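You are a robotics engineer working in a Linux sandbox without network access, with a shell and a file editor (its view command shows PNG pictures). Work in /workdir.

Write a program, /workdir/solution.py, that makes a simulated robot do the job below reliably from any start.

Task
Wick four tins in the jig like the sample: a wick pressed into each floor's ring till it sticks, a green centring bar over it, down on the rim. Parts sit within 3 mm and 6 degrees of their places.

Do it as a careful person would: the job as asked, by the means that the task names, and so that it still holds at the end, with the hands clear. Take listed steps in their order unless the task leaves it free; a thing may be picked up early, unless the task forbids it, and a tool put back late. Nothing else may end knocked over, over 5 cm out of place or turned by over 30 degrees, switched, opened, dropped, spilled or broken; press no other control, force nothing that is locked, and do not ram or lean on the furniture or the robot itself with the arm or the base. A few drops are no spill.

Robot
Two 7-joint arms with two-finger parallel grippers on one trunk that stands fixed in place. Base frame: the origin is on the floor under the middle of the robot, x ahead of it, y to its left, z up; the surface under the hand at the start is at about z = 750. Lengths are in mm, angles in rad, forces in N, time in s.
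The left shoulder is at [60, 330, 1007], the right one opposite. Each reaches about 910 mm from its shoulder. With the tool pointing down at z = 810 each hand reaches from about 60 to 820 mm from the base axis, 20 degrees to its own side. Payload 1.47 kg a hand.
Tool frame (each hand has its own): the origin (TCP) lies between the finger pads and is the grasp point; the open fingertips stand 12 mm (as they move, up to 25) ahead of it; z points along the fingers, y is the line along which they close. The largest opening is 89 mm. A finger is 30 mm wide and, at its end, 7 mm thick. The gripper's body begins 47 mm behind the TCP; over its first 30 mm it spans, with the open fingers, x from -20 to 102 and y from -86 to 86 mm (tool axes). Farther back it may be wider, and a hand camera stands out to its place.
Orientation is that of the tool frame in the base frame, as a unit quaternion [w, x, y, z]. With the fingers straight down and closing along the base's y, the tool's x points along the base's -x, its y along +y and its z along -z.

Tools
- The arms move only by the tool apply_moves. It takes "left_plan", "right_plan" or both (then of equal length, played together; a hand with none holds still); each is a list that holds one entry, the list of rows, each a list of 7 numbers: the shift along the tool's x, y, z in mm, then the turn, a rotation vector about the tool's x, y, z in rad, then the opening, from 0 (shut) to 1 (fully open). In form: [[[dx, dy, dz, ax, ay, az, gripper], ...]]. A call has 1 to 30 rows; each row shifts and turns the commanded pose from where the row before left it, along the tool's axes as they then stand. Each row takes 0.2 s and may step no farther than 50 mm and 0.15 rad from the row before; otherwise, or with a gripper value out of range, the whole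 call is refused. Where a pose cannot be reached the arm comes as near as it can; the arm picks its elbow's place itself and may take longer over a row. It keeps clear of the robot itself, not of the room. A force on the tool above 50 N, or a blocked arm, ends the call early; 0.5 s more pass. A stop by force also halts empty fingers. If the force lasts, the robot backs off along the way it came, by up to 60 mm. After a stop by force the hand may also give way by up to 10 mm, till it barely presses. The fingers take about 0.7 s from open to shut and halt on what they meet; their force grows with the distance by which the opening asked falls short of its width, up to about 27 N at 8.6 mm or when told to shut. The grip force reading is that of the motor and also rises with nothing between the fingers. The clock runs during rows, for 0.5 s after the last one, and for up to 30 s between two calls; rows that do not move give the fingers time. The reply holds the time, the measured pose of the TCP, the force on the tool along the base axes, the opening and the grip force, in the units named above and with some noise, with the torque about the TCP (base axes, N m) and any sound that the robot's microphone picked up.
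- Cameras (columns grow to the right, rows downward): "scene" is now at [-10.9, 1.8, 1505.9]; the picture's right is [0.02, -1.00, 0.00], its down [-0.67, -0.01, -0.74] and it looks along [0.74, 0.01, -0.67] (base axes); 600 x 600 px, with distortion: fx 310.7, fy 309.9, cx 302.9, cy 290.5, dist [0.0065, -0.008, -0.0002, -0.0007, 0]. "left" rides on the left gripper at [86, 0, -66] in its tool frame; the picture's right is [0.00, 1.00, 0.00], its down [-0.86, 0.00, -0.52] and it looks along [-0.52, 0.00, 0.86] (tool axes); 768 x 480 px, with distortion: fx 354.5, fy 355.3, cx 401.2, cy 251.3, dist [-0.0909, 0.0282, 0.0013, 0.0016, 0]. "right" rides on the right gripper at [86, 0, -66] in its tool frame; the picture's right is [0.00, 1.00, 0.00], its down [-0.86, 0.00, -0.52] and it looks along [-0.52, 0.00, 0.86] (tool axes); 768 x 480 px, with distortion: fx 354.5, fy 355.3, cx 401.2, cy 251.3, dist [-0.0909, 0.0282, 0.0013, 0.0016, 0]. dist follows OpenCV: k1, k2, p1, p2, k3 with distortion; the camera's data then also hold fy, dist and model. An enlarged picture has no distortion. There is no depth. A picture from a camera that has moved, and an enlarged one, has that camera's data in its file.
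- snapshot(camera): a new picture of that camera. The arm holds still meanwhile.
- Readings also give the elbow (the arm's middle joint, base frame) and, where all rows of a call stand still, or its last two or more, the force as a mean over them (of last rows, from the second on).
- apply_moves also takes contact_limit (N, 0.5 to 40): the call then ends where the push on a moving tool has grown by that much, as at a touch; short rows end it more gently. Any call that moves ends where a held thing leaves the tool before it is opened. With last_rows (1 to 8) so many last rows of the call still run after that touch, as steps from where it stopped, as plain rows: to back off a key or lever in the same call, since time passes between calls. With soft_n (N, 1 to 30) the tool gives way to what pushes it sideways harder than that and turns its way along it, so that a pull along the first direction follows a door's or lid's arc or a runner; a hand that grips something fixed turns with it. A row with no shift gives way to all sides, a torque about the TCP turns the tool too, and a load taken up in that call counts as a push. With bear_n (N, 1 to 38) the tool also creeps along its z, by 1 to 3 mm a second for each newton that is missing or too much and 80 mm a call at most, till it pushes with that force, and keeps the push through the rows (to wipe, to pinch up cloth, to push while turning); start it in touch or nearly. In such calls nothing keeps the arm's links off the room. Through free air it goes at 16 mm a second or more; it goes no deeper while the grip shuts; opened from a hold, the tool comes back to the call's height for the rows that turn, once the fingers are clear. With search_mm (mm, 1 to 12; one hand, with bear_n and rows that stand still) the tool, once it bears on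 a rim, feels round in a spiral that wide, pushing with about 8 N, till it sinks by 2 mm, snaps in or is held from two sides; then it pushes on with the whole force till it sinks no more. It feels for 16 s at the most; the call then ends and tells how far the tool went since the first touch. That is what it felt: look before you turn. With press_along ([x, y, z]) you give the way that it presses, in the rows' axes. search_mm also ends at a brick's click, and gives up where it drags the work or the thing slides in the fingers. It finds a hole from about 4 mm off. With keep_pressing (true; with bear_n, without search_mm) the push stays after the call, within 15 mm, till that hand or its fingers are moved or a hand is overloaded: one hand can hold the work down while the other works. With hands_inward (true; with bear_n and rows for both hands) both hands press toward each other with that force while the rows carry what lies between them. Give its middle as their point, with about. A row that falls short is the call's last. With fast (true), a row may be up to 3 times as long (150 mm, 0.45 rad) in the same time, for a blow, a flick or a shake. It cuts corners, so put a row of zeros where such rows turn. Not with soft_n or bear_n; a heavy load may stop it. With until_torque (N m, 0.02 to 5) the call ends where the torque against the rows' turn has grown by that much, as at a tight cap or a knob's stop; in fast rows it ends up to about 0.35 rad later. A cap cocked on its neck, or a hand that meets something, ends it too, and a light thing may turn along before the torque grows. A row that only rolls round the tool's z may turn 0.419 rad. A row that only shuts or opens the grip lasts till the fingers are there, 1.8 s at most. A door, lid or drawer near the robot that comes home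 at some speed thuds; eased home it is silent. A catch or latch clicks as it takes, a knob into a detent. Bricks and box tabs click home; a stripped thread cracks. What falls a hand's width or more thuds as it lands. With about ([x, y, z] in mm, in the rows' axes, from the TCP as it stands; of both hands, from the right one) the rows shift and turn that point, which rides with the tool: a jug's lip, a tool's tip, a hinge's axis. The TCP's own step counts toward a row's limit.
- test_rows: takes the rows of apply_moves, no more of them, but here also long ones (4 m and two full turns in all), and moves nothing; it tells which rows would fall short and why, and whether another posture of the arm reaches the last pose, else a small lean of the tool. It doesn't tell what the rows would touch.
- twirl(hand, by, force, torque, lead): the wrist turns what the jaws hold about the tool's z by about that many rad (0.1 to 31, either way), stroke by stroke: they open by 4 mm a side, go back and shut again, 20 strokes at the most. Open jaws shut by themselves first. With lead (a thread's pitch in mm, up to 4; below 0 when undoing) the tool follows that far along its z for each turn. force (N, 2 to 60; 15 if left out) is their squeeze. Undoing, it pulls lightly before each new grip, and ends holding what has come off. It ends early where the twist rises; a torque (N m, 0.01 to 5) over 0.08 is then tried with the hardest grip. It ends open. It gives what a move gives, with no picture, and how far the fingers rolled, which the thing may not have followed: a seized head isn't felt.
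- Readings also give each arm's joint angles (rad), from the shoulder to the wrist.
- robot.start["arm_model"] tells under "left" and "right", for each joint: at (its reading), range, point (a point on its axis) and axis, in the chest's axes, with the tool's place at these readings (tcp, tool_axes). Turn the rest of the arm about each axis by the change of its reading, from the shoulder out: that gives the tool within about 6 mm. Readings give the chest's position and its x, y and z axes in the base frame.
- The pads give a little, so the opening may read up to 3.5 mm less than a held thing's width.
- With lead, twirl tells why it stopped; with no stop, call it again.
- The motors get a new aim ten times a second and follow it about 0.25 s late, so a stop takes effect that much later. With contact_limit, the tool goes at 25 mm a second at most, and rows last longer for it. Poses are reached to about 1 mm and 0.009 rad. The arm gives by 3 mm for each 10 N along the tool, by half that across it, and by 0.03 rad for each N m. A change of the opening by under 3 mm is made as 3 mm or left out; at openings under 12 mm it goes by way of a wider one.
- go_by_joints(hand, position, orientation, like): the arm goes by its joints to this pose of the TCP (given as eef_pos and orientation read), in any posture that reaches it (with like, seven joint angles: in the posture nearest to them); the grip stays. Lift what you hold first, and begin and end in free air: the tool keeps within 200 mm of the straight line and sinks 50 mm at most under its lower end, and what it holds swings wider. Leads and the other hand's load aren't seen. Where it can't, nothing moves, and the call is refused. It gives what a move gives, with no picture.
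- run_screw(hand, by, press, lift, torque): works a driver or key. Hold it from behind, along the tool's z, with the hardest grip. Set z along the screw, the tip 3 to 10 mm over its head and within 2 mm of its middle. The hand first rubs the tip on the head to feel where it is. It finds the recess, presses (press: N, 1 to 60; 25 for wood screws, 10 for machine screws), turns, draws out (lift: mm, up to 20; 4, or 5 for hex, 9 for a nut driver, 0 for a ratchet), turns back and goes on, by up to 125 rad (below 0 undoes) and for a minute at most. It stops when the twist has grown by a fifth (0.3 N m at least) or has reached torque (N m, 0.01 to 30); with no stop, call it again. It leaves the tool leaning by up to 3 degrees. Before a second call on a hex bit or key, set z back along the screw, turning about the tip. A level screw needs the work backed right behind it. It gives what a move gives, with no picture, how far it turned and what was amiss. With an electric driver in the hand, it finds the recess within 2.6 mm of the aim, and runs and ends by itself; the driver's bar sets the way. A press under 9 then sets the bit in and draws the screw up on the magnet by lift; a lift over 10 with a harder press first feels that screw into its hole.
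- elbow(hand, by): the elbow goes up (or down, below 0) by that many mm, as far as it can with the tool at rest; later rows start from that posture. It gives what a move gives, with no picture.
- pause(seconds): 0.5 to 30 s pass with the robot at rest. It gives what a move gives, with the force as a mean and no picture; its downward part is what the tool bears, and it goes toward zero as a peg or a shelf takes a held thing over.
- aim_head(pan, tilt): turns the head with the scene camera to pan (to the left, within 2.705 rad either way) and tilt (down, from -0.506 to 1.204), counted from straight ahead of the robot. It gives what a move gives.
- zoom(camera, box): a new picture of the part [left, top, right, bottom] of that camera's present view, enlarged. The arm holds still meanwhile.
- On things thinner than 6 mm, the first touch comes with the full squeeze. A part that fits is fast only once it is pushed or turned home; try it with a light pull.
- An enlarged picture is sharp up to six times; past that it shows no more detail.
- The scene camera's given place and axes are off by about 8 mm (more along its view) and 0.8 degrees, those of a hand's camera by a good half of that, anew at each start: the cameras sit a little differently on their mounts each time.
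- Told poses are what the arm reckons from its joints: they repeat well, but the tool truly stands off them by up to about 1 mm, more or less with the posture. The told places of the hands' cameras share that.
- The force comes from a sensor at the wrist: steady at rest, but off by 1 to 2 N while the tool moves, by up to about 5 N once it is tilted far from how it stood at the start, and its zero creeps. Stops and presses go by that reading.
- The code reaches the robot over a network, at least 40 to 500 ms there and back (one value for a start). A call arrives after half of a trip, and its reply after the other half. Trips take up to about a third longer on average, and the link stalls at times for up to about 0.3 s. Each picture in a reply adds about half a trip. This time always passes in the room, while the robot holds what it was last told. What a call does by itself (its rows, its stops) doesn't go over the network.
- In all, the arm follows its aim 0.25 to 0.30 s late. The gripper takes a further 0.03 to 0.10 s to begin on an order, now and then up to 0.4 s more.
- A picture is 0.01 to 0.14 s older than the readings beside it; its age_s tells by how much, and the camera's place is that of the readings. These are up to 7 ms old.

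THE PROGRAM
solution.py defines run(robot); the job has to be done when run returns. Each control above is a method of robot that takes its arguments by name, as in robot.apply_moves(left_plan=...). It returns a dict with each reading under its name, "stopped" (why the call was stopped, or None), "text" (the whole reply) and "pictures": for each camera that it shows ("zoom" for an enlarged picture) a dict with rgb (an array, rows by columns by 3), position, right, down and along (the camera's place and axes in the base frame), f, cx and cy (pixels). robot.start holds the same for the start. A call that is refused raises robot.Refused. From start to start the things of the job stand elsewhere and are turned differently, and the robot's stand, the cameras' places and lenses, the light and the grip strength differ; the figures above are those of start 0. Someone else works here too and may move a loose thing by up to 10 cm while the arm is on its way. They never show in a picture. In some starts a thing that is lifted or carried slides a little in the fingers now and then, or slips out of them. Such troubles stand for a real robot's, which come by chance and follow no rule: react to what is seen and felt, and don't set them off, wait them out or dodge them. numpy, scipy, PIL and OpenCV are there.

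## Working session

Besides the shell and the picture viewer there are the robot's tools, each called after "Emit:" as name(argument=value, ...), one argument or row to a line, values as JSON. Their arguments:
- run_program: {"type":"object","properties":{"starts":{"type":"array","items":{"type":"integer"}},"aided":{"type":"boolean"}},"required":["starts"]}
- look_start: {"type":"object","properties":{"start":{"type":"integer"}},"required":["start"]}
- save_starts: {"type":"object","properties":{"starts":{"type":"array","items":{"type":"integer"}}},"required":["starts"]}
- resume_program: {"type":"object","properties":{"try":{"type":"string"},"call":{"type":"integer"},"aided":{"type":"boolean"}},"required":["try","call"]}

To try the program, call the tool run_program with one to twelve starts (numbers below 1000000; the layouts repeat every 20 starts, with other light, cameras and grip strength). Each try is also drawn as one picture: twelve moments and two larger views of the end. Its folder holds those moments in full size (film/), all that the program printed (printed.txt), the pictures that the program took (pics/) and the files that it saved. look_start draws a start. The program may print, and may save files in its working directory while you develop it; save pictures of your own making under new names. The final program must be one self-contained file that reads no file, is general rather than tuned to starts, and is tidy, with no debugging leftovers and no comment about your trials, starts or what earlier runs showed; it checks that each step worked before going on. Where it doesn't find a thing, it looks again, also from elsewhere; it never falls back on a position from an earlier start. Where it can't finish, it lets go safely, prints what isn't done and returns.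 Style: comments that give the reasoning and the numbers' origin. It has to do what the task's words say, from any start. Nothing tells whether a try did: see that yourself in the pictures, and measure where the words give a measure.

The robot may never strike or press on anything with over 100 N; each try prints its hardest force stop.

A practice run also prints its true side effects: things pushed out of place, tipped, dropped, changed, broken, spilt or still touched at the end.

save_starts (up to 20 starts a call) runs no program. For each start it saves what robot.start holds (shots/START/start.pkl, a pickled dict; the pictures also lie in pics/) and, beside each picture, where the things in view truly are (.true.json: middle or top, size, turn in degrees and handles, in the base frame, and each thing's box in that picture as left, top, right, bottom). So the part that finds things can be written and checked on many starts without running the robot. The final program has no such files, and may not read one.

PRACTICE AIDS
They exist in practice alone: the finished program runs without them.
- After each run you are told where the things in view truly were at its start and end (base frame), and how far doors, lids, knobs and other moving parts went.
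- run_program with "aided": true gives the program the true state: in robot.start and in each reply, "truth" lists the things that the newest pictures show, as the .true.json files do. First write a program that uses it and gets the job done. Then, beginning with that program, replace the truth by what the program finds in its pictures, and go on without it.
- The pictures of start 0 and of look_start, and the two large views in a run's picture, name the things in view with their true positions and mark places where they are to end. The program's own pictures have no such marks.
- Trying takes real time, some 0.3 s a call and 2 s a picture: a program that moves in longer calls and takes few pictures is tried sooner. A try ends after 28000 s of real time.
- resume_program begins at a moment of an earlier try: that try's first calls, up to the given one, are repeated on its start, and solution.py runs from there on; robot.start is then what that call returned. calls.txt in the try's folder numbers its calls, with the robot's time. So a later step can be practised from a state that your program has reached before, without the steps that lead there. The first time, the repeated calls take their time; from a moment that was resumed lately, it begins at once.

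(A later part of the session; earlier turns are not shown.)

```bash
cd /workdir; sed -n 272,358p src/p5_job.py
```

```text
                    self.enter(part, pocket)
            pocket.pressed &= WICK in pocket.parts
        self.first_places = self.first_places or [Part(part.kind, part.pose) for part in self.loose]

    def enter(self, part, pocket):
        """In its place, a part's height is known better than a picture tells it."""
        part.pose = Pose(at(part.pose.p, pocket.place_of(part.kind).p[2]), rot(part.pose.yaw * UP))
        self.loose = [other for other in self.loose if other is not part]
        pocket.parts[part.kind] = part

    def look_at(self, part, pinched=False):
        """An enlarged picture of a part. Of a wick between the fingers, only the foot shows."""
        points = part.points
        if pinched and part.kind is WICK:
            points = points[hull_points(WICK)[:, 2] < 25]
        view = self.arm.look(points)
        view.rims = [tin.pose(TIN_HEIGHT * UP) for tin in self.tins_round(part)]
        if self.held and self.held.kind is not part.kind:
            view.hide((self.arm.pose * self.hold)(hull_points(self.held.kind)))
        for pocket in self.pockets:
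            if BAR in pocket.parts and (part.kind is TIN or pinched and part.kind is WICK):
                view.hide(pocket.parts[BAR].points)
        return view

    def measure(self, part, where, reach=4., pinched=False):
        """Looks closely at a part where it is thought to be, and corrects its place. In a tin, a
        wick's tab is hidden and its tip is easily taken for the rim, so only its sides count."""
        outline = shaft_outline if self.tins_round(part) else OUTLINES[part.kind]
        view = self.look_at(part, pinched)
        pose, support = fit_flat([view], outline, part.pose, (reach, 2.5, 1.5, 1.))
        if support < .3:
            raise Mishap(f'the {part.kind.name} is not {where}')
        part.pose = pose
        return view

    def off_centre(self, tin):
        """How far a tin on a pocket's floor stands from its middle; zero if that cannot be seen."""
        view = self.measure(tin, 'in its pocket')
        view.rims = [tin.pose(TIN_HEIGHT * UP)]
        middle, support = fit_flat([view], mouth_outline, tin.pose, (2., 1.2, .7))
        return (tin.pose.p - middle.p) * (support > .6)

    def sight(self, tin):
        """Where a tin's foot is, height and all: the rim's size in the picture tells."""
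        x, support = fit([self.look_at(tin)], tin_outline, tin.pose.moved, [2, 2, 4], (4., 2., 1., .7))
        if support < .3:
            raise Mishap('the tin is not seen in its pocket')
        return tin.pose.p + x

    def survey(self, pocket, parts):
        """Finds what stands in a tin. A picture tells only how far to the side of the rim's middle
        the stick is, so two are taken from sides well apart, and each is set by the rim in it."""
        arm, tin, views = self.arm, parts[TIN], []
        for turn in sorted((.8, 2.1), key=lambda turn: abs(turn - arm.turn_of(arm.aim))):
            self.travel(arm.nearest(at(tin.pose.p, self.table + 145), turn, 0))
            views.append(arm.look(np.concatenate([part.points for part in parts.values()])))
            seen, support = fit_flat(views[-1:], tin_outline, tin.pose, (4., 2.5, 1.5, .8))
            if support < .3:
                raise Mishap('the tin is not in its pocket')
            tin.pose = seen if len(views) == 1 else tin.pose
            views[-1].origin += tin.pose.p - seen.p
        parts[WICK].pose = pocket.place_of(WICK)
        for kind, fitter, outline in (WICK, fit_flat, shaft_outline), (BAR, fit_free, bar_outline):
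            if kind in parts:
                parts[kind].pose, support = fitter(views, outline, parts[kind].pose, (4., 2.5, 1.5, .8))
                if support < .3:
                    raise Mishap(f'the {kind.name} is not in its place')
        pocket.stick = at(parts[WICK].pose.p - tin.pose.p, 0)

    def check_hold(self):
        """Sees how the part lies in the fingers now. The pads have some play to the side, and it
        may have slid down. A swivel looks much like a slide, so it has to fit clearly better."""
        kind, now, pinch = self.held.kind, self.arm.pose * self.hold, self.arm.pose(PINCH * UP)
        view, across = self.look_at(Part(kind, now), pinched=True), self.arm.pose.R[:, 1]
        directions = np.array([np.cross(across, UP), across, -UP])
        spread = [.4 if kind is WICK else 2, 1.5, 2]    # a tab is too small to tell its distance

        def attempt(slide, swivel):
            def place(x):
                return now.moved(x[:3] @ directions - slide * UP, swivel * (1 + x[3]) * across, pinch)
            x, support = fit([view], OUTLINES[kind], place, spread + [.4], (2.5, 1.5, 1., .7))
            return support - .15 * bool(swivel), place(x)

        options = [attempt(0, 0)]
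        if options[0][0] < .75:
            options += [attempt(slide, swivel) for slide in range(0, 22, 3) for swivel in (0, .1, -.1)]
        support, now = max(options, key=lambda option: option[0])
```

```bash
cd /workdir; cat src/p3_view.py
```

```text
# ------------------------------------------------------------------------- measuring by edges

# Colours are handled as logarithms, so that a step across an edge does not depend on the light:
# brightness, red over blue (table and wood against metal), green over the other two.
LIGHT, WARM, LIME = np.eye(3)
ANY = np.full(3, np.nan)                    # an edge of whatever colours
PAIR = np.zeros(3)                          # two such edges, a wick's stick apart

Edges = namedtuple('Edges', 'points out along cue')     # cue: what rises outward across the edge


class View:
    """A hand camera's picture. `fix` corrects the camera's seat: shift and turn, in tool axes."""

    def __init__(self, picture, tool, opening, fix):
        self.told, self.tool, self.rims = picture, tool, []
        smooth = cv2.GaussianBlur(picture['rgb'].astype(np.float32), (0, 0), .7)
        r, g, b = np.log(smooth + 12).transpose(2, 0, 1)        # 12 keeps the darks' grain small
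        self.colour = np.dstack([(r + g + b) / 3, r - b, 2 * g - r - b])
        self.clear = np.zeros(r.shape, np.uint8)
        self.clear[2:-2, 2:-2] = 1
        self.correct(fix)
        margin = 1. if np.any(fix) else 5.
        for box in finger_boxes(opening):
            self.hide(tool(box + margin * np.sign(box - box.mean(0))))

    def correct(self, fix):
        told, R = self.told, self.tool.R
        self.origin = np.asarray(told['position']) + R @ fix[:3]
        self.axes = np.array([told['right'], told['down'], told['along']]) @ rot(R @ fix[3:]).T

    def hide(self, points):
        """Leaves out of account what the hull of these points covers."""
        corners = np.clip(self.project(points), -1e4, 1e4).astype(np.int32)
        cv2.fillConvexPoly(self.clear, cv2.convexHull(corners), 0)

    def project(self, points):
        told = self.told
        q = (points - self.origin) @ self.axes.T
        depth = np.maximum(q[..., 2], 1.)
        x, y = q[..., 0] / depth, q[..., 1] / depth
        if told.get('dist') is not None:
            k1, k2, p1, p2, k3 = told['dist']
            r2 = np.minimum(x * x + y * y, 2.5)         # the lens model ends with the picture
            k = 1 + r2 * (k1 + r2 * (k2 + r2 * k3))
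            x, y = (x * k + 2 * p1 * x * y + p2 * (r2 + 2 * x * x),
                    y * k + p1 * (r2 + 2 * y * y) + 2 * p2 * x * y)
        return np.stack([told['f'] * x + told['cx'], told.get('fy', told['f']) * y + told['cy']], -1)

    def rays(self, uv):
        told = self.told
        lens = np.array([[told['f'], 0, told['cx']], [0, told.get('fy', told['f']), told['cy']], [0, 0, 1]])
        flat = cv2.undistortPoints(uv[:, None].astype(float), lens, np.array(told['dist'], float))[:, 0]
        return np.c_[flat, np.ones(len(uv))] @ self.axes

    @cached_property
    def lines(self):
        """Thin cream lines: per pixel a vector of their contrast, at twice their angle."""
        total = 0
        for angle in np.arange(8) * np.pi / 8:
            left, right = (self.colour - cv2.warpAffine(self.colour, np.c_[np.eye(2), 3 * heading(angle + side)[:2]],
                                                        self.clear.shape[::-1], borderMode=cv2.BORDER_REPLICATE)
                           for side in (np.pi / 2, -np.pi / 2))
            total += np.sqrt(np.maximum(np.sum(left * right, 2), 0))[..., None] * heading(2 * angle)[:2] / 2
        light, warm, lime = self.colour.transpose(2, 0, 1)
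        cream = (light > 4.5) & (np.abs(warm - .4) < .36) & (np.abs(lime - .25) < .35)
        return cv2.GaussianBlur((total * cream[..., None]).astype(np.float32), (0, 0), .8)

    def read(self, image, uv):
        return cv2.remap(image, uv.astype(np.float32), None, cv2.INTER_LINEAR, borderMode=cv2.BORDER_REPLICATE)

    def pixels(self, uv):
        """Colours at a 2-D array of picture positions, and whether each is in sight."""
        return self.read(self.colour, uv), self.read(self.clear, uv) > 0

    def sample(self, points):
        return self.pixels(self.project(points))

    def behind_wall(self, points):
        """Whether the line of sight crosses the wall of one of the upright tins in `rims`."""
        hidden, sight = np.zeros(points.shape[:-1], bool), self.origin - points
        for rim in self.rims:
            low = (points - rim)[..., :2]
            way = sight[..., :2] * np.maximum(rim[2] - points[..., 2:], 0) / sight[..., 2:]
            share = np.clip(-np.sum(low * way, -1) / (np.sum(way * way, -1) + 1e-9), 0, 1)[..., None]
            ends, nearest = np.linalg.norm([low, low + way], axis=-1), np.linalg.norm(low + share * way, axis=-1)
            hidden |= (nearest < RIM_RADIUS) & (ends.max(0) > RIM_RADIUS)
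        return hidden

    def pixel_size(self, points):
        return np.maximum((points - self.origin) @ self.axes[2], 40.) / self.told['f']


def circle(centre, radius, cue, n=60):
    out = np.array([heading(a) for a in np.arange(n) * 2 * np.pi / n])
    return Edges(centre + radius * out, out, np.cross(UP, out), np.tile(cue, (n, 1)))


def straight(middle, out, along, spots, cue):
    return Edges(middle + np.outer(spots, along), *(np.tile(v, (len(spots), 1)) for v in (out, along, cue)))


def join(parts):
    return Edges(*(np.concatenate(column) for column in zip(*parts)))


def only(edges, mask):
    return Edges(*(column[mask] for column in edges))


def facing(edges, eye):
    """Per edge point, the slope by which the eye lies outward of it."""
    sight = eye - edges.points
    return np.sum(sight * edges.out, 1) / np.maximum(sight[:, 2], 1.)


# Each outline gives a part's visible edges in its own frame, for an eye in that frame.

def pocket_centres():
    return np.array([[x, y, 0.] for x, y in product((1, -1), repeat=2)]) * POCKET_PITCH / 2


def jig_outline(eye, mouths=True, filled=(False,) * 4):
    """The jig's frame is in the middle of its top. Only edges that face away are crisp, but
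    a pocket with a tin in it has a dark mouth all round, and no bore to be seen."""
    parts = []
    for k, (centre, full) in enumerate(zip(pocket_centres(), filled)):
        out, along = heading(k * np.pi / 2), heading((k + 1) * np.pi / 2)
        side = straight(out * JIG_HALF, out, along, np.linspace(-72, 72, 24), -LIME)
        bore, mouth = circle(centre - CHAMFER * UP, BORE, LIGHT, 48), circle(centre, MOUTH, LIGHT, 48)
        parts += [only(side, facing(side, eye) < 0), only(bore, (facing(bore, eye) < .7) & (not full)),
                  only(mouth, (facing(mouth, eye) < .3) & mouths | full)]
    return join(parts)


def mouth_outline(eye):
    """A pocket with a tin in it, from the middle of its floor: the near side shows as a dark arc."""
    mouth = circle((JIG_TOP - POCKET_FLOOR) * UP, MOUTH, LIGHT, 120)
    return only(mouth, mouth.out @ unit(at(eye, 0)) > .1)


def tin_outline(eye):
    return circle(TIN_HEIGHT * UP, RIM_RADIUS, WARM, 90)


def shaft_outline(eye, start=52.):
    """The stick's sides from `start` up. Over 52 mm neither a tin nor a bar hides them."""
    return straight(0 * UP, unit(np.cross(UP, eye)), UP, np.linspace(start, WICK_LENGTH - 4, 30), PAIR)


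def stick_outline(eye, start=52.):
    near, side = unit(at(eye, 0)), unit(np.cross(UP, eye))
    tip = straight(WICK_LENGTH * UP - STICK_WIDTH / 2 * near, UP - near, side, np.linspace(-.5, .5, 12), ANY)
    return join([shaft_outline(eye, start), tip])


def wick_outline(eye):
    """The tab's near side is left out: there its thickness shows as a second edge."""
    tab = circle(TAB_TOP * UP, TAB_RADIUS, ANY)
    return join([only(tab, tab.out @ unit(at(eye, 0)) < .4), stick_outline(eye, 12.)])


def bar_outline(eye):
    """The silhouette, clear of its round corners, and the hole or the funnel that is in sight."""
    blur = .002 * np.linalg.norm(eye)           # what is dark shows smaller by most of a pixel
    cue = LIME if unit(eye)[2] > .87 else LIGHT         # within 30 degrees one sees through the hole
    holes = circle(BAR_TOP * UP, BAR_HOLE - blur, cue, 48), circle(0 * UP, BAR_FUNNEL - blur, LIGHT, 48)
    parts = [hole for hole, way in zip(holes, (UP, -UP)) if unit(eye) @ way > .5]
    half = np.array([BAR_HALF, BAR_SIDE, (BAR_TOP - BOSS) / 2])
    for k, s, t in product((0, 1), (1, -1), (1, -1)):
        a, b, along = s * (Y, X)[k], t * UP, (X, Y)[k]
        centre = (BAR_TOP + BOSS) / 2 * UP + (half - .3 - blur * (t < 0)) * (a + b)     # .3: chamfer
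        if ((eye - centre) @ a > 0) != ((eye - centre) @ b > 0):
            edge = straight(centre, a + b, along, np.arange(4 - half[k], half[k] - 3.9, (2.5, 1)[k]), -LIME)
            past_boss = np.abs(edge.points[:, 0]) - BOSS_HALF
            edge.points[(past_boss < 0) & (t < 0), 2] -= BOSS
            parts.append(only(edge, np.abs(past_boss) > 2))
    return join(parts)


OUTLINES = {TIN: tin_outline, WICK: wick_outline, BAR: bar_outline}


def find_edges(view, pose, edges, reach):
    """Seeks the strongest colour step within `reach` mm across each edge point."""
    points = pose(edges.points)
    uv = view.project(points)
    tangent = unit(view.project(pose(edges.points + .1 * edges.along)) - uv)
    normal = np.stack([tangent[:, 1], -tangent[:, 0]], 1)
    normal *= np.sign(np.sum(normal * (view.project(pose(edges.points + .1 * edges.out)) - uv), 1))[:, None]
    size = view.pixel_size(points)[:, None]
    n, stick = int(np.clip(reach / size.mean(), 2, 80)) + 1, np.round(STICK_WIDTH / size).astype(int)
    offsets = np.arange(-2 * n - stick.max() - 4, 2 * n + stick.max() + 5) / 2      # in pixels
    spots = uv[:, None] + offsets[:, None] * normal[:, None]
    clear = view.pixels(spots)[1]
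    profile = np.mean([view.pixels(spots + k * tangent[:, None])[0] for k in (-1.5, 0, 1.5)], 0)
    slope = 2 * ndimage.gaussian_filter1d(profile, 1.6, axis=1, order=1)
    rise, steep = np.einsum('ijk,ik->ij', slope, edges.cue), np.linalg.norm(slope, axis=2)
    left, right = (np.take_along_axis(steep, (np.arange(len(offsets)) + k) % len(offsets), 1) for k in (-stick, stick))
    rise = np.where(edges.cue.any(1)[:, None], np.where(np.isnan(rise), steep, rise), np.sqrt(left * right))
    rise *= ndimage.minimum_filter1d(clear, 5, axis=1)
    peak = rise * (rise >= ndimage.maximum_filter1d(rise, 3, axis=1)) * (np.abs(offsets) <= n)
    best = np.clip(np.argmax(peak * (1 - .5 * (offsets / (n + 2)) ** 2), 1), 1, len(offsets) - 2)
    rows = np.arange(len(points))
    a, b, c = (rise[rows, best + k] for k in (-1, 0, 1))
    shift = offsets[best] + np.clip(.25 * (a - c) / np.minimum(a - 2 * b + c, -1e-9), -.5, .5)
    seen = clear[:, len(offsets) // 2] & ~view.behind_wall(points)
    weight = np.clip(peak[rows, best] / .04 - .25, 0, 1) * seen     # grain stays under 0.01 a pixel
    return uv + shift[:, None] * normal, normal * size, weight, seen


def fit(views, outline, place, spread, reaches):
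    """Moves place(x) till the outline lies on the pictures' edges, seeking in ever narrower bands.

    `spread` says how far each unknown may be expected to be from zero. Gives x and the share of
    the outline in sight that found an edge.
    """
    spread = np.asarray(spread, float)
    x = np.zeros(len(spread))
    for reach in reaches:
        pose = place(x)
        edges = [outline(pose.inverse()(view.origin)) for view in views]
        found = [find_edges(view, pose, e, reach) for view, e in zip(views, edges)]
        weight, seen = (np.concatenate([f[k] for f in found]) for k in (2, 3))

        def gaps(x):
            pose = place(x)
            return np.concatenate([np.sum((view.project(pose(e.points)) - f[0]) * f[1], 1)
                                   for view, e, f in zip(views, edges, found)])

        scale = max(reach / 5, .15)
        for widen in (3, 2, 1, 1, 1, 1):        # Gauss-Newton, false edges weighed down by degrees
            gap = gaps(x)
            J = np.stack([(gaps(x + d) - gap) * 1e3 for d in np.diag(spread * 1e-3)], 1)
            w = weight / (1 + (gap / (scale * widen)) ** 2) / (4 * scale) ** 2
            x = x - spread * np.linalg.solve(J.T @ (J * w[:, None]) + np.eye(len(x)),
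                                             J.T @ (w * gap) + x / spread)
    pixel = np.mean([np.linalg.norm(f[1][0]) for f in found])
    tolerance = max(.35, 1.2 * pixel) + .6 * (len(views) > 1)   # the arm's postures disagree a little
    return x, np.sum(weight * (np.abs(gaps(x)) < tolerance)) / max(seen.sum(), .4 * len(seen))


def fit_flat(views, outline, pose, reaches=(5., 2.5, 1.)):
    """Fits a thing that stands level at a known height."""
    def place(x):
        return pose.moved(at(x, 0), x[2] * UP)
    x, support = fit(views, outline, place, [5, 5, .1], reaches)
    return place(x), support


def fit_free(views, outline, pose, reaches=(5., 2.5, 1.)):
    def place(x):
        return pose.moved(x[:3], x[3:])
    x, support = fit(views, outline, place, [5, 5, 5, .15, .15, .15], reaches)
    return place(x), support


def calibrate(views, jig, doubt):
    """Fits the jig and the camera's seat together, to views taken with the hand turned all round.

    The seat is off by some 5 mm and half a degree. The faint mouths of the pockets join in only
    at the end, lest they be taken for the bores next to them.
    """
    fix = np.zeros(6)
    for mouths, reaches in ((False, (12., 8., 5., 3.)), (True, (1.5, 1., .7))):
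        def place(x):
            for view in views:
                view.correct(fix + x[4:])
            return jig.moved(x[:3], x[3] * UP)
        x, support = fit(views, lambda eye: jig_outline(eye, mouths), place,
                         [doubt, doubt, doubt / 3, doubt / 200, 5, 5, 5, .01, .01, .01], reaches)
        jig, fix = place(x), fix + x[4:]
    return jig, fix, support
```

```bash
cd /workdir; cat src/p4_find.py; cat dev/debug.py
```

```text
# ---------------------------------------------------------------------------- finding things

AREA = np.array([[-330., -560.], [200., 560.]])         # round the jig's middle
SAMPLE_PLACE, SAMPLE_HALF = np.array([200., 75., 0.]), np.array([65., 170.])   # its strip behind the jig
SURE, LEAST = .62, .5                       # scores: look-alikes stay under the second


class Plan:
    """Resamples pictures onto a level grid, on which a part has its true size and shape."""

    def __init__(self, views, low, high, step=1.5):
        self.views, self.step = views, step
        x, y = np.mgrid[low[0]:high[0]:step, low[1]:high[1]:step]
        self.grid = np.dstack([x, y, 0 * x]).astype(np.float32)

    def layers(self, z):
        return [view.sample(self.grid + z * UP) for view in self.views]

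    def offsets(self, radius):
        n = int(radius / self.step)
        return np.mgrid[-n:n + 1, -n:n + 1] * self.step

    def pool(self, layers, measure):
        """The sum of a measure of colour over the views that see each cell, and their number."""
        return sum(measure(colour) * clear for colour, clear in layers), sum(1. * clear for _, clear in layers)

    def mean(self, pooled, kernel):
        kernel = kernel / np.abs(kernel).sum()
        total, seen = fftconvolve(pooled[0], kernel, 'same').real, fftconvolve(pooled[1], np.abs(kernel), 'same')
        return total / np.maximum(seen, .7)

    def contrast(self, layers, cue, disc, ring):
        """By how much the cue is greater in a ring round each cell than in a disc on it."""
        pooled, r = self.pool(layers, lambda colour: colour @ cue), np.hypot(*self.offsets(ring[1]))
        return self.mean(pooled, 1. * ((r >= ring[0]) & (r <= ring[1]))) - self.mean(pooled, 1. * (r <= disc))

    def roundness(self, layers, radius, blur=1.5):
        """How well the edges round each cell run along a circle of this radius, from -1 to 1."""
        def direction(colour):
            slope = cv2.Sobel(colour, cv2.CV_32F, 0, 1) + 1j * cv2.Sobel(colour, cv2.CV_32F, 1, 0)
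            doubled = (slope / 8) ** 2 @ np.ones(3, np.float32)     # squared: the step's sign drops out
            return doubled / (np.abs(doubled) + .03 ** 2)
        x, y = self.offsets(radius + 3 * blur)
        kernel = np.exp(-.5 * ((np.hypot(x, y) - radius) / blur) ** 2 - 2j * np.arctan2(y, x))
        return self.mean(self.pool(layers, direction), kernel)

    def peaks(self, score, least, spacing, z, yaws=0.):
        """The score's peaks, each with its pose."""
        score, yaws, found = score.copy(), yaws + 0 * score, []
        while score.max() > least and len(found) < 12:
            cell = np.unravel_index(np.argmax(score), score.shape)
            found.append((score[cell], Pose(self.grid[cell] + z * UP, rot(yaws[cell] * UP))))
            score[np.linalg.norm(self.grid - self.grid[cell], axis=2) < spacing] = -1
        return found


def find_jig(plan, table):
    """Four circles on a square: empty pockets, or the rims of tins in them."""
    z = table + JIG_TOP
    rings = np.maximum(plan.roundness(plan.layers(z), (BORE + MOUTH) / 2, 2.),
                       plan.roundness(plan.layers(table + POCKET_FLOOR + TIN_HEIGHT), RIM_RADIUS, 2.))
    yaws = np.radians(np.arange(-45, 45, 2))
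    scores = np.array([np.min([ndimage.shift(rings, -(rot(yaw * UP) @ c)[:2] / plan.step, order=0)
                               for c in pocket_centres()], 0) for yaw in yaws])
    return [pose for _, pose in plan.peaks(scores.max(0), .15, 150, z, yaws[scores.argmax(0)])[:1]]


def spot_tins(plan, foot):
    """Rims that are greyer inside than their surroundings, and not black like the dishes."""
    layers = plan.layers(foot + TIN_HEIGHT)
    grey, dark = (plan.contrast(layers, cue, 24, (33, 42)) for cue in (WARM, LIGHT))
    return plan.peaks(plan.roundness(layers, RIM_RADIUS) * (grey > .12) * (dark < .8), .25, 45, foot)


def spot_tabs(plan, foot):
    """Grey discs on the yellow plate, on the table or on wood."""
    layers = plan.layers(foot + TAB_TOP)
    grey = plan.contrast(layers, WARM, 6, (9, 13))
    return plan.peaks(plan.roundness(layers, TAB_RADIUS, 1.) * np.clip(grey / .15, 0, 1), .2, 14, foot)


def spot_bars(plan, foot):
    """Green rectangles of the bar's size with no green round them."""
    green = plan.pool(plan.layers(foot + BAR_TOP - 4), lambda c: np.clip((c @ (LIME - WARM) - .25) / .3, 0, 1))
    x, y = plan.offsets(BAR_HALF + 14)
    share, yaws, scores = green[0] / np.maximum(green[1], 1), np.radians(np.arange(0, 180, 7.5)), []
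    for yaw in yaws:
        outside = np.maximum(np.abs(x * np.cos(yaw) + y * np.sin(yaw)) - BAR_HALF,
                             np.abs(y * np.cos(yaw) - x * np.sin(yaw)) - BAR_SIDE)
        inside, fringe = outside < 0, np.abs(outside - 4) < 4
        scores.append(cv2.filter2D(share, -1, inside / inside.sum() - fringe / fringe.sum()))
    return plan.peaks(np.max(scores, 0), .3, 25, foot, yaws[np.argmax(scores, 0)])


def stick_evidence(views, middles, axes, spots):
    """How much it looks like a stick at the spots along each of some lines, from 0 to 1."""
    points = middles[:, None] + spots[:, None] * axes[:, None]
    total, count = 0, 0
    for view in views:
        uv = view.project(points).astype(np.float32)
        run = (uv[:, -1] - uv[:, 0]) @ [1, 1j]
        lines, clear = view.read(view.lines, uv), view.read(view.clear, uv) > 0
        clear[clear] = ~view.behind_wall(points[clear])
        along = (lines @ [1, 1j] * np.exp(-2j * np.angle(run))[:, None]).real
        weight = clear * np.clip(np.abs(run) / np.ptp(spots) * 3, 0, 1)[:, None]    # end-on, it is a dot
        total, count = total + weight * np.clip(along / .12 - .15, 0, 1), count + weight
    return total / (count + .5)


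def spot_sticks(views, table):
    """Wicks that lie anyhow. A thin cream line in one picture is swept through the heights at
    which its ends could be, till it falls on such a line in the other pictures too."""
    heights = table + np.array(list(product(np.arange(1, 100, 3.), repeat=2))).T[..., None]
    found = []
    for view in views:
        strong = (np.linalg.norm(view.lines, axis=2) > .1).astype(np.uint8) * view.clear
        segments = cv2.HoughLinesP(strong, 1, np.pi / 180, 40, minLineLength=30, maxLineGap=3)
        for ends in [] if segments is None else segments.reshape(-1, 2, 2):
            rays = view.rays(ends)[:, None]
            a, b = view.origin + rays * (heights - view.origin[2]) / rays[..., 2:]
            fits = np.linalg.norm(b - a, axis=1) < WICK_LENGTH + 5
            if fits.any():
                middles, axes = (a + b)[fits] / 2, unit(b - a)[fits]
                score = stick_evidence(views, middles, axes, np.linspace(-24, 24, 7)).mean(1)
                found += [(score.max(), middles[score.argmax()], axes[score.argmax()])]
    spots, poses = np.arange(-100., 101), []
    template = np.r_[np.ones(46), np.full(20, 2.), np.full(10, -3.)] / 86       # foot + 10 to past the tip
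    for _, middle, axis in (line for line in found if line[0] > .25):
        for axis in (axis, -axis):
            score = np.correlate(stick_evidence(views, middle[None], axis[None], spots)[0], template)
            poses.append((score.max(), Pose(middle + (spots[score.argmax()] - 10) * axis, swing_onto(UP, axis))))
    return poses


# Per kind: its search, and the heights over the table at which it stands off the jig and on it.
SEARCHES = {TIN: (spot_tins, [0], [POCKET_FLOOR, JIG_TOP]),
            WICK: (spot_tabs, [0, PLATE_TOP], [POCKET_FLOOR, POCKET_FLOOR + TIN_FLOOR, JIG_TOP]),
            BAR: (spot_bars, [0, PLATE_TOP], [JIG_TOP, 35, POCKET_FLOOR + TIN_HEIGHT - BOSS])}


class Stock:
    """Finds the parts in pictures from above: the four of each kind that fit the pictures best."""

    def __init__(self, views, jig):
        self.views, self.jig, self.table = views, jig, jig.p[2] - JIG_TOP
        self.plan, self.parts = Plan(views, jig.p[:2] + AREA[0], jig.p[:2] + AREA[1]), []
        for view in views:
            view.rims = []
        for kind in ORDER:
            self.parts += [part for part in self.find(kind)[:4] if part.score > LEAST]
            for view in views:
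                view.rims = [tin.pose(TIN_HEIGHT * UP) for tin in self.of(TIN)]

    def of(self, kind):
        return [part for part in self.parts if part.kind is kind]

    def complete(self):
        """Whether all twelve stand upright and were seen well, from two places at least."""
        return sum(part.score > SURE and part.pose.tilt < .05 and len(self.seeing(part)) > 1
                   for part in self.parts) == 12

    def on_jig(self, p, margin=0.):
        return np.abs(self.jig.inverse()(p)[:2]).max() < JIG_HALF + margin

    def plausible(self, part):
        """In the work area, not the sample, and neither in the table nor in mid-air."""
        offset, height = (part.middle - self.jig.p)[:2], part.points[:, 2].min() - self.table
        return (np.all(offset > AREA[0]) and np.all(offset < AREA[1])
                and np.any(np.abs(offset - SAMPLE_PLACE[:2]) > SAMPLE_HALF)
                and -5 < height < (65 if self.on_jig(part.middle, 30) else 20))

    def seeing(self, part):
        return [view for view in self.views if view.sample(part.middle[None, None])[1].all()]

    def best(self, parts, count, spacing):
        """The best ones, leaving out those that mostly stand in line with a better one."""
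        kept = []
        for part in sorted(filter(self.plausible, parts), key=lambda part: -part.score):
            sights = [unit(part.middle - view.origin) for view in self.seeing(part)]
            if sights and len(kept) < count and all(
                    np.median(np.linalg.norm(np.cross(sights, other.middle - part.middle), axis=1)) > spacing
                    for other in kept):
                kept.append(part)
        return kept

    def fitted(self, guess, fitter, reaches):
        kind, views = guess.kind, self.seeing(guess)
        if not views:
            return Part(kind, guess.pose, 0.)
        potted = kind is WICK and any(apart(tin.pose.p, guess.pose.p) < TIN_RADIUS for tin in self.parts)
        pose, score = fitter(views, stick_outline if potted and fitter is fit_flat else OUTLINES[kind], guess.pose, reaches)
        if kind is WICK:
            evidence = stick_evidence(views, pose.p[None], pose.R[None, :, 2], np.arange(52 if potted else 30, 87., 2))[0]
            score = np.sqrt(score * max(evidence[:-6].mean() - evidence[-4:].mean(), 0))
        on_plate = abs(pose.p[2] - self.table - PLATE_TOP) < 1          # near ties go to what is usual
        score -= .08 * (pose.tilt > .01) + .05 * (fitter is fit_free) + .05 * on_plate * (-1 if kind is WICK else 1)
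        if kind is TIN and min(apart(pose.p, centre) for centre in self.jig(pocket_centres())) < 4:
            score *= 1.3                        # a bar may hide a quarter of its rim
        if kind is not BAR:                     # round parts get their y level, to be pinched along it
            pose = Pose(pose.p, rot(bearing(pose.R[:, 2]) * UP) @ rot(pose.tilt * Y))
        return Part(kind, pose, score)

    def find(self, kind):
        search, off, on = SEARCHES[kind]
        guesses = [Part(kind, pose, score) for level in off + on for score, pose in search(self.plan, self.table + level)
                   if self.on_jig(pose.p) == (level in on)]
        guesses = sorted(filter(self.plausible, guesses), key=lambda guess: -guess.score)[:14]
        if kind is TIN:
            guesses += [Part(TIN, Pose(at(centre, self.table + POCKET_FLOOR))) for centre in self.jig(pocket_centres())]
        if kind is WICK:
            guesses += [Part(WICK, tin.pose.moved(TIN_FLOOR * UP)) for tin in self.parts]
        if kind is BAR:
            guesses = [rolled(guess, k * np.pi / 2) for guess in guesses for k in range(4)]
        found = self.best([self.fitted(guess, fit_flat, (5., 3., 2.)) for guess in guesses], 6, kind.spacing)
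        if sum(part.score > .85 for part in found) < 4:
            found += [self.fitted(guess, fit_free, (8., 5., 3., 2.)) for guess in self.slanted(kind, found)]
        return self.best(found, 7, kind.spacing)

    def slanted(self, kind, found):
        """Guesses for parts that rest on nothing level."""
        if kind is WICK:
            sticks = [Part(WICK, pose, score) for score, pose in spot_sticks(self.views, self.table)]
            return [guess for way in (1, -1)    # either end may be the foot
                    for guess in self.best([s for s in sticks if way * s.pose.R[:, 2] @ [1, 1, 3] > 0], 14, 5)]
        return [Part(kind, part.pose.moved(0, pitch * np.cross(UP, part.pose.R[:, 0]), part.middle)) for part in found
                for pitch in ((0, .5, -.5) if kind is BAR else [0])]


def rolled(bar, angle):
    """The bar turned about its length, resting at the same level."""
    turned = Part(BAR, bar.pose.moved(0, angle * bar.pose.R[:, 0], bar.middle))
    return Part(BAR, turned.pose.moved((bar.points[:, 2].min() - turned.points[:, 2].min()) * UP))

# ===== dev layer =====
import json as _json, time as _time, traceback as _tb
_log = open('log.txt', 'w'); _meta = open('meta.jsonl', 'w')
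np.set_printoptions(precision=1, suppress=True, linewidth=250)
STATE = dict(t=0, truth=[], tag='', job=None, seen={})
NAMES = {'tin': 'candle tin', 'wick': 'tabbed wick', 'bar': 'centring bar'}
def LOG(*a): _log.write(' '.join(map(str, a)) + '\n'); _log.flush()
def true_near(kind, p):
    l = [t for t in STATE['truth'] if t['name'] == NAMES[kind.name]]
    return min(l, key=lambda t: np.linalg.norm(np.array(t['centre']) - p)) if l else None
def versus(kind, pose):
    c = pose(UP * {'tin': 21, 'wick': 38, 'bar': 8}[kind.name]); t = true_near(kind, c)
    return f"[{kind.name} {pose.p} tilt {np.degrees(pose.tilt):.1f}" + (f" err {c - t['centre']} truetilt {t['tilt']}]" if t else "]")
def _tl(q): return np.round(Rotation.from_quat([*q[1:], q[0]]).as_matrix()[:2, 2] * 1e3).astype(int).tolist()
class Spy:
    def __init__(s, r): s.r = r; s.start = r.start; s.Refused = r.Refused; s.n = 0
    def __getattr__(s, name):
        def call(**k):
            rep = getattr(s.r, name)(**k); s.n += 1
            STATE['t'] = rep.get('t', STATE['t']); STATE['truth'] = rep.get('truth') or STATE['truth']; STATE['n'] = s.n
            if name == 'apply_moves':
                side = 'left' if 'left_plan' in k else 'right'
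                LOG(f"    #{s.n} {side[0]} t={rep['t']} n={len(k[side+'_plan'][0])} at={rep[side+'_eef_pos']} F={rep[side+'_force']} op={rep[side+'_opening']} tl={_tl(rep[side+'_orientation'])} M={rep[side+'_torque']} J={np.round(rep[side+'_joint angles'],1)}",
                    {a: b for a, b in k.items() if a in ('bear_n', 'contact_limit')} or '', (rep['stopped'] or '')[:90], *[l[:200] for l in rep['text'].split('\n') if 'reach' in l or 'sound' in l or 'hear' in l])
            return rep
        return call
_look = Arm.look
def look(self, points=None):
    v = _look(self, points); q = Rotation.from_matrix(self.pose.R).as_quat()
    job = STATE['job']
    _meta.write(_json.dumps(dict(tag=STATE['tag'], n=STATE['n'], t=STATE['t'], side=self.side, p=self.pose.p.tolist(), q=[q[3], *q[:3]], opening=self.opening, fix=self.fix.tolist(),
                                 jig=job.jig and [*job.jig.p, job.jig.yaw], hold=job.hold and [*job.hold.p, *rotvec(job.hold.R)], truth=STATE['truth'])) + '\n'); _meta.flush()
    LOG(f"    #{STATE['n']} PIC {STATE['tag']}")
    return v
Arm.look = look
_fit = fit
def fit(*a, **k):
    r = _fit(*a, **k); STATE['fit'] = f"x={np.array2string(r[0], precision=2)} sup={r[1]:.2f}"; return r
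def _wrap(name, after=None):
    f = getattr(Job, name)
    def g(self, *a, **k):
        STATE['job'] = self; old = STATE['tag']; STATE['tag'] = name + ''.join(' ' + x.kind.name for x in a if isinstance(x, Part)) + ''.join(' ' + x for x in a if isinstance(x, str))
        tag = STATE['tag']; t0 = _time.process_time()
        try: r = f(self, *a, **k)
        except Mishap as m:
            LOG(f"!! {tag}: {m}", STATE.get('fit')); raise
        finally: STATE['tag'] = old
        LOG(f"{tag} ({_time.process_time() - t0:.1f}s):", after(self, r, *a) if after else '')
        return r
    setattr(Job, name, g)
def _held(j): return versus((j.held.kind if j.held else WICK), j.arm.pose * j.hold)
def _g(arm, t): return f"{arm.side} {t.p} turn {arm.turn_of(t):.2f} lean {yaw_and_lean(t.R)[1]:.2f}"
_wrap('find_and_calibrate', lambda j, r: f"{j.jig.p} yaw {j.jig.yaw:.3f} fix {j.left.fix[:3]} {j.left.fix[3:]*1e3} right {j.right.fix[:3]} {j.right.fix[3:]*1e3} {STATE['fit'][-8:]}")
_wrap('take_stock', lambda j, r: '\n  loose ' + '\n        '.join(versus(p.kind, p.pose) + f' {p.score:.2f}' for p in j.loose) + '\n  seated ' + '\n         '.join(' '.join(versus(p.kind, p.pose) + f' {p.score:.2f}' for p in k.parts.values()) for k in j.pockets))
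_wrap('follow_jig', lambda j, r, *a: f"{r} {j.jig.p} yaw {j.jig.yaw:.3f} {STATE['fit']}")
_wrap('measure', lambda j, r, p, *a: versus(p.kind, p.pose) + ' ' + STATE['fit'])
_wrap('check_hold', lambda j, r: _held(j) + ' ' + STATE['fit'])
_wrap('choose_grasp', lambda j, r, arm, p, g: r[0] and f"{_g(arm, r[0].tool)} jaws {r[0].jaws} goal {r[1].p}")
_wrap('sight', lambda j, r, t: f"{STATE['fit']}")
_wrap('off_centre', lambda j, r, t: f"{_f(j, r)} {STATE['fit'][-8:]}")
def _f(j, v, R=None): return np.round(((j.arm.aim.R if R is None else R).T @ at(v, 0))[:2], 1).tolist()
def _surveyed(j, r, k, parts):
    s = f"stick {np.round(k.stick[:2], 2).tolist()} {STATE['fit'][-8:]}"
    if BAR in parts:
        w, t, part = parts[WICK], parts[TIN], parts[BAR]; R = part.pose.R
        s = f"FINAL {j.pockets.index(k) + 1} hole-stick {_f(j, part.pose(16 * UP) - w.pose.p, R)} hole-tin {_f(j, part.pose.p - t.pose.p, R)} tin {_f(j, t.pose.p - k.floor.p, R)} dz {part.pose.p[2] - t.pose.p[2] - 36:.1f} tilt {part.pose.tilt * 1e3:.0f} stick {_f(j, k.stick, R)}"
    return s
_wrap('survey', _surveyed)
_wrap('approach', lambda j, r, p, g: _note(f" |{min(range(4), key=lambda k: apart(j.pockets[k].floor.p, p.pose.p)) + 1}") if j.tins_round(p) else '')
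_wrap('find_tab', lambda j, r: _held(j) + ' ' + STATE['fit'])
_wrap('lower', lambda j, r, f, *a: f"over {r:.1f} {_held(j)} {STATE['fit']}")
def _note(t): STATE['presses'] = STATE.get('presses', '') + t; return t
_press = Arm.press
def press(self, f, idle):
    _press(self, f, idle); j = STATE['job']; now = self.pose * j.hold; pocket = min(j.pockets, key=lambda k: apart(k.floor.p, now.p))
    _note(' ' + str(j.pockets.index(pocket) + 1)); LOG(f"press F {self.force} idle {idle} over {self.pose.R.T @ (now.p - pocket.place_of(WICK).p)} " + versus(WICK, now))
Arm.press = press
_wrap('lifts_tin', lambda j, r, t: _note('+' if r else '-'))
for _n in ('set_tin', 'set_wick', 'set_bar', 'shift', 'free_hand', 'put_down', 'scan'): _wrap(_n)
_cp = Arm.change_posture
def change_posture(self, *a):
    LOG('change_posture', self.side); _note(' cp'); return _cp(self, *a)
Arm.change_posture = change_posture

def rock_test(job, pocket):
    """Lifts the tin with its bar on and tilts it both ways: a loose wick rocks by 4 degrees. Needs the aid."""
    arm, tin, bar = job.left, pocket.parts[TIN], pocket.parts[BAR]
    STATE['tag'] = 'pm'
    options = [Pose(tin.pose(28 * UP) - PINCH * attitude(y, l)[:, 2], attitude(y, l)) for y in (bar.pose.yaw, bar.pose.yaw + np.pi) for l in (0, .1, -.1, .2, -.2, .3, -.3)]
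    tool = min(options, key=lambda t: abs(arm.turn_of(t) - 1.9) + 9 * (not arm.reaches(t.moved(50 * UP))) + 5 * abs(yaw_and_lean(t.R)[1]))
    arm.grip = .76; job.travel(job.hover(tool)); arm.line(tool, 20.); arm.settle(tool); job.close_on(tin, 58.); job.held = None
    arm.rise(100, 15.); up = arm.aim
    up = up.moved(-heading(arm.azimuth(up.p)) * max(apart(up.p, arm.shoulder) - 450, 0)); arm.line(up, 15.)
    total = []
    for way in (1, -1):
        d = []
        for a in (.5, .57, .64):
            goal = up.moved(0, way * a * up.R[:, 1]); arm.play([arm.aim.moved(0, rotvec(goal.R @ arm.aim.R.T) * k / 12) for k in range(1, 13)] if a == .5 else [goal])
            arm.look()
            t, w = true_near(TIN, arm.pose.p), true_near(WICK, arm.pose.p); d.append(w['tilt'] - t['tilt'])
        total.append(np.mean(d)); arm.play([arm.aim.moved(0, rotvec(up.R @ arm.aim.R.T) * k / 12) for k in range(1, 13)])
    arm.line(job.hand_for(pocket.floor.p + 100 * UP), 15.); arm.line(job.hand_for(pocket.floor.p + 16 * UP), 15.); arm.settle(job.hand_for(pocket.floor.p + 16 * UP))
    job.lower(pocket.floor.p[2] - .5, 2.5, 8.); job.let_go(tin, pocket.floor.p[2]); arm.line(job.hover(arm.aim), 20.)
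    for k in (WICK, BAR): pocket.parts[k].pose = Pose(at(tin.pose.p, pocket.parts[k].pose.p[2]), pocket.parts[k].pose.R)
    return f"{'S' if sum(total) < 2 else 'x'}({total[0]:.1f},{total[1]:.1f})"

def post_mortem(job):
    res = ''
    job.use(job.left)
    for pocket in job.pockets:
        try: res += ' ' + (rock_test(job, pocket) if BAR in pocket.parts else '?')
        except Mishap as m: res += ' !'; LOG('PM', m); job.free_hand()
    return res

def run(robot):
    job = Job(Spy(robot)); STATE['job'] = job
    try:
        job.work(); job.report()
        print('presses', STATE.get('presses'), 't', STATE['t'], 'cpu', round(_time.process_time()))
        LOG('END', [versus(p.kind, p.pose) for k in job.pockets for p in k.parts.values()])
        if POST: print('bonds', post_mortem(job))
    except Exception:
        print(_tb.format_exc()[-900:]); LOG(_tb.format_exc())
```

```bash
cd /workdir; grep -n "met something" runs/063_start15/log.txt | head; n=$(grep -n "met something" runs/063_start15/log.txt | head -1 | cut -d: -f1); grep -n "as much as" runs/063_start15/log.txt | cut -c1-260 | tail -20; grep -v "^    #" runs/063_start15/log.txt | grep -n -i "choose_grasp bar\|!!\|follow_jig" | cut -c1-220 | tail -50
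```

```text
515:!! approach bar: the hand met something on its way to the bar x=[ 0.19 -0.12  0.  ] sup=0.84
516:!! set_bar: the hand met something on its way to the bar x=[ 0.19 -0.12  0.  ] sup=0.84
559:!! approach bar: the hand met something on its way to the bar x=[ 0.17 -0.04  0.  ] sup=0.86
560:!! set_bar: the hand met something on its way to the bar x=[ 0.17 -0.04  0.  ] sup=0.86
605:!! approach bar: the hand met something on its way to the bar x=[-0.04 -0.01  0.  ] sup=0.86
606:!! set_bar: the hand met something on its way to the bar x=[-0.04 -0.01  0.  ] sup=0.86
651:!! approach bar: the hand met something on its way to the bar x=[ 0.1  -0.39 -0.  ] sup=0.84
652:!! set_bar: the hand met something on its way to the bar x=[ 0.1  -0.39 -0.  ] sup=0.84
697:!! approach bar: the hand met something on its way to the bar x=[-0.21  0.08  0.  ] sup=0.86
698:!! set_bar: the hand met something on its way to the bar x=[-0.21  0.08  0.  ] sup=0.86
514:    #425 l t=684.8 n=5 at=[486.8, -16.1, 789.1] F=[-0.1, 0.8, 1.1] op=28.0 tl=[-292, -23] M=[0.0, 0.06, 0.0] J=[ 0.1  0.8  0.6  1.6 -0.2  1.1 -2.3] {'contact_limit': 5} stopped in row 5 (left hand): the force on the tool changed by as much as was asked; th
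558:    #464 l t=753.9 n=5 at=[487.3, -16.6, 789.0] F=[0.2, 0.2, 0.7] op=28.0 tl=[-294, -28] M=[0.0, 0.09, 0.0] J=[-0.2  1.   1.1  1.6 -0.7  1.3 -2. ] {'contact_limit': 5} stopped in row 5 (left hand): the force on the tool changed by as much as was asked; the
604:    #505 l t=829.8 n=5 at=[486.7, -17.5, 788.9] F=[0.8, 0.1, -0.2] op=28.0 tl=[-292, -27] M=[-0.02, 0.12, -0.01] J=[-0.2  1.   1.1  1.6 -0.7  1.3 -2. ] {'contact_limit': 5} stopped in row 5 (left hand): the force on the tool changed by as much as was asked
650:    #546 l t=903.4 n=5 at=[488.3, -17.0, 788.3] F=[0.8, 0.2, -0.1] op=28.0 tl=[-390, -38] M=[-0.04, 0.12, 0.0] J=[-0.2  1.1  1.1  1.5 -0.7  1.4 -2. ] {'contact_limit': 5} stopped in row 5 (left hand): the force on the tool changed by as much as was asked; 
696:    #587 l t=974.3 n=5 at=[488.3, -17.6, 782.7] F=[0.6, -0.4, -0.4] op=27.6 tl=[-288, -29] M=[-0.05, 0.12, 0.0] J=[-0.2  1.1  1.1  1.6 -0.7  1.3 -2. ] {'contact_limit': 5} stopped in row 5 (left hand): the force on the tool changed by as much as was asked;
762:    #644 l t=1069.6 n=9 at=[561.9, 157.6, 828.3] F=[0.8, -0.5, 1.0] op=18.0 tl=[1, -388] M=[0.06, 0.1, -0.04] J=[-0.8  0.7  1.1  2.1 -0.4  0.7 -1.1] {'contact_limit': 3.0} stopped in row 9 (left hand): the force on the tool changed by as much as was asked;
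795:    #672 l t=1111.6 n=9 at=[467.4, 154.6, 829.6] F=[0.2, 0.4, 0.6] op=18.0 tl=[1, 4] M=[-0.07, 0.02, -0.02] J=[-0.8  0.4  1.3  2.3 -0.6  0.8 -0.8] {'contact_limit': 3.0} stopped in row 9 (left hand): the force on the tool changed by as much as was asked; t
1109:    #928 l t=1463.8 n=7 at=[561.6, 149.8, 813.9] F=[0.2, 0.9, -0.4] op=57.6 tl=[3, -3] M=[-0.1, 0.09, -0.04] J=[-0.4  0.6  0.8  2.  -0.5  0.8 -0.9] {'contact_limit': 8.0} stopped in row 6 (left hand): the force on the tool changed by as much as was asked;
1136:    #955 l t=1504.0 n=7 at=[467.1, 152.2, 813.1] F=[-0.1, 1.1, 0.1] op=58.0 tl=[6, -3] M=[-0.1, 0.07, -0.03] J=[-0.6  0.3  1.   2.3 -0.4  0.7 -0.9] {'contact_limit': 8.0} stopped in row 6 (left hand): the force on the tool changed by as much as was asked;
1188:    #1007 l t=1586.9 n=7 at=[465.1, 56.5, 810.6] F=[0.6, 0.7, -0.3] op=57.6 tl=[1, -4] M=[-0.1, 0.11, -0.03] J=[-0.3  0.5  1.   2.1 -0.6  0.8 -0.6] {'contact_limit': 8.0} stopped in row 7 (left hand): the force on the tool changed by as much as was asked;
5:follow_jig (0.2s): True [513.5 103.4 770.2] yaw -0.017 x=[0.07 0.25 0.  ] sup=0.80
27:!! measure tin between the fingers: the tin is not between the fingers x=[-0.25 -1.13  0.  ] sup=0.01
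28:!! approach tin: the tin is not between the fingers x=[-0.25 -1.13  0.  ] sup=0.01
29:!! set_tin: the tin is not between the fingers x=[-0.25 -1.13  0.  ] sup=0.01
33:follow_jig (0.2s): True [513.6 103.4 770.2] yaw -0.016 x=[0.02 0.   0.  ] sup=0.80
62:follow_jig (0.0s): True [513.2 103.2 770.2] yaw -0.017 x=[-0.34 -0.15 -0.  ] sup=0.89
79:follow_jig (0.0s): True [513.6 103.  770.2] yaw -0.018 x=[ 0.35 -0.21 -0.  ] sup=0.91
93:follow_jig (0.0s): True [513.3 103.1 770.2] yaw -0.017 x=[-0.31  0.08  0.  ] sup=0.94
104:follow_jig (0.0s): True [513.9 103.2 770.2] yaw -0.016 x=[0.62 0.07 0.  ] sup=0.97
179:choose_grasp bar (0.3s): left [487.2 -16.6 781.4] turn 0.77 lean -0.30 jaws 28.0 goal [561.4 149.9 796.2]
181:!! approach bar: the hand met something on its way to the bar x=[ 0.19 -0.12  0.  ] sup=0.84
182:!! set_bar: the hand met something on its way to the bar x=[ 0.19 -0.12  0.  ] sup=0.84
186:follow_jig (0.1s): True [513.6 103.2 770.2] yaw -0.016 x=[-0.28  0.02  0.  ] sup=0.76
196:choose_grasp bar (0.2s): left [487.3 -16.6 781.4] turn 0.77 lean -0.30 jaws 28.0 goal [561.2 150.2 796.2]
198:!! approach bar: the hand met something on its way to the bar x=[ 0.17 -0.04  0.  ] sup=0.86
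199:!! set_bar: the hand met something on its way to the bar x=[ 0.17 -0.04  0.  ] sup=0.86
204:follow_jig (0.2s): True [513.6 103.1 770.2] yaw -0.016 x=[-0.01 -0.04  0.  ] sup=0.77
214:choose_grasp bar (0.3s): left [487.2 -16.6 781.4] turn 0.77 lean -0.30 jaws 28.0 goal [561.1 150.2 796.2]
216:!! approach bar: the hand met something on its way to the bar x=[-0.04 -0.01  0.  ] sup=0.86
217:!! set_bar: the hand met something on its way to the bar x=[-0.04 -0.01  0.  ] sup=0.86
222:follow_jig (0.1s): True [513.6 103.  770.2] yaw -0.016 x=[-0.02 -0.1  -0.  ] sup=0.76
232:choose_grasp bar (0.2s): left [489.  -16.2 780.8] turn 0.77 lean -0.40 jaws 28.0 goal [561.2 150.1 796.2]
234:!! approach bar: the hand met something on its way to the bar x=[ 0.1  -0.39 -0.  ] sup=0.84
235:!! set_bar: the hand met something on its way to the bar x=[ 0.1  -0.39 -0.  ] sup=0.84
240:follow_jig (0.1s): True [513.5 103.1 770.2] yaw -0.016 x=[-0.01  0.07  0.  ] sup=0.77
250:choose_grasp bar (0.2s): left [487.3 -16.5 781.4] turn 0.77 lean -0.30 jaws 28.0 goal [561.1 150.1 796.2]
252:!! approach bar: the hand met something on its way to the bar x=[-0.21  0.08  0.  ] sup=0.86
253:!! set_bar: the hand met something on its way to the bar x=[-0.21  0.08  0.  ] sup=0.86
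258:follow_jig (0.1s): True [513.6 103.7 770.2] yaw -0.018 x=[ 0.02  0.63 -0.  ] sup=0.77
268:choose_grasp bar (0.2s): left [480.  -17.3 780.8] turn 0.78 lean -0.40 jaws 28.0 goal [561.2 150.5 796.2]
277:choose_grasp bar (0.0s): left [ 445.9 -104.7  782.2] turn 0.70 lean -0.00 jaws 44.0 goal [467.1 152.8 796.2]
286:choose_grasp bar (0.0s): left [ 523.3 -127.8  782.2] turn 2.04 lean -0.00 jaws 44.0 goal [559.   55.1 796.2]
295:choose_grasp bar (0.0s): left [ 419.1 -174.7  782.2] turn 0.81 lean -0.00 jaws 44.0 goal [464.2  57.2 796.2]
307:follow_jig (0.1s): True [513.5 103.9 770.2] yaw -0.020 x=[-0.05  0.16 -0.  ] sup=0.71
380:follow_jig (0.2s): True [513.5 103.8 770.2] yaw -0.018 x=[-0.04 -0.1   0.  ] sup=0.71
```

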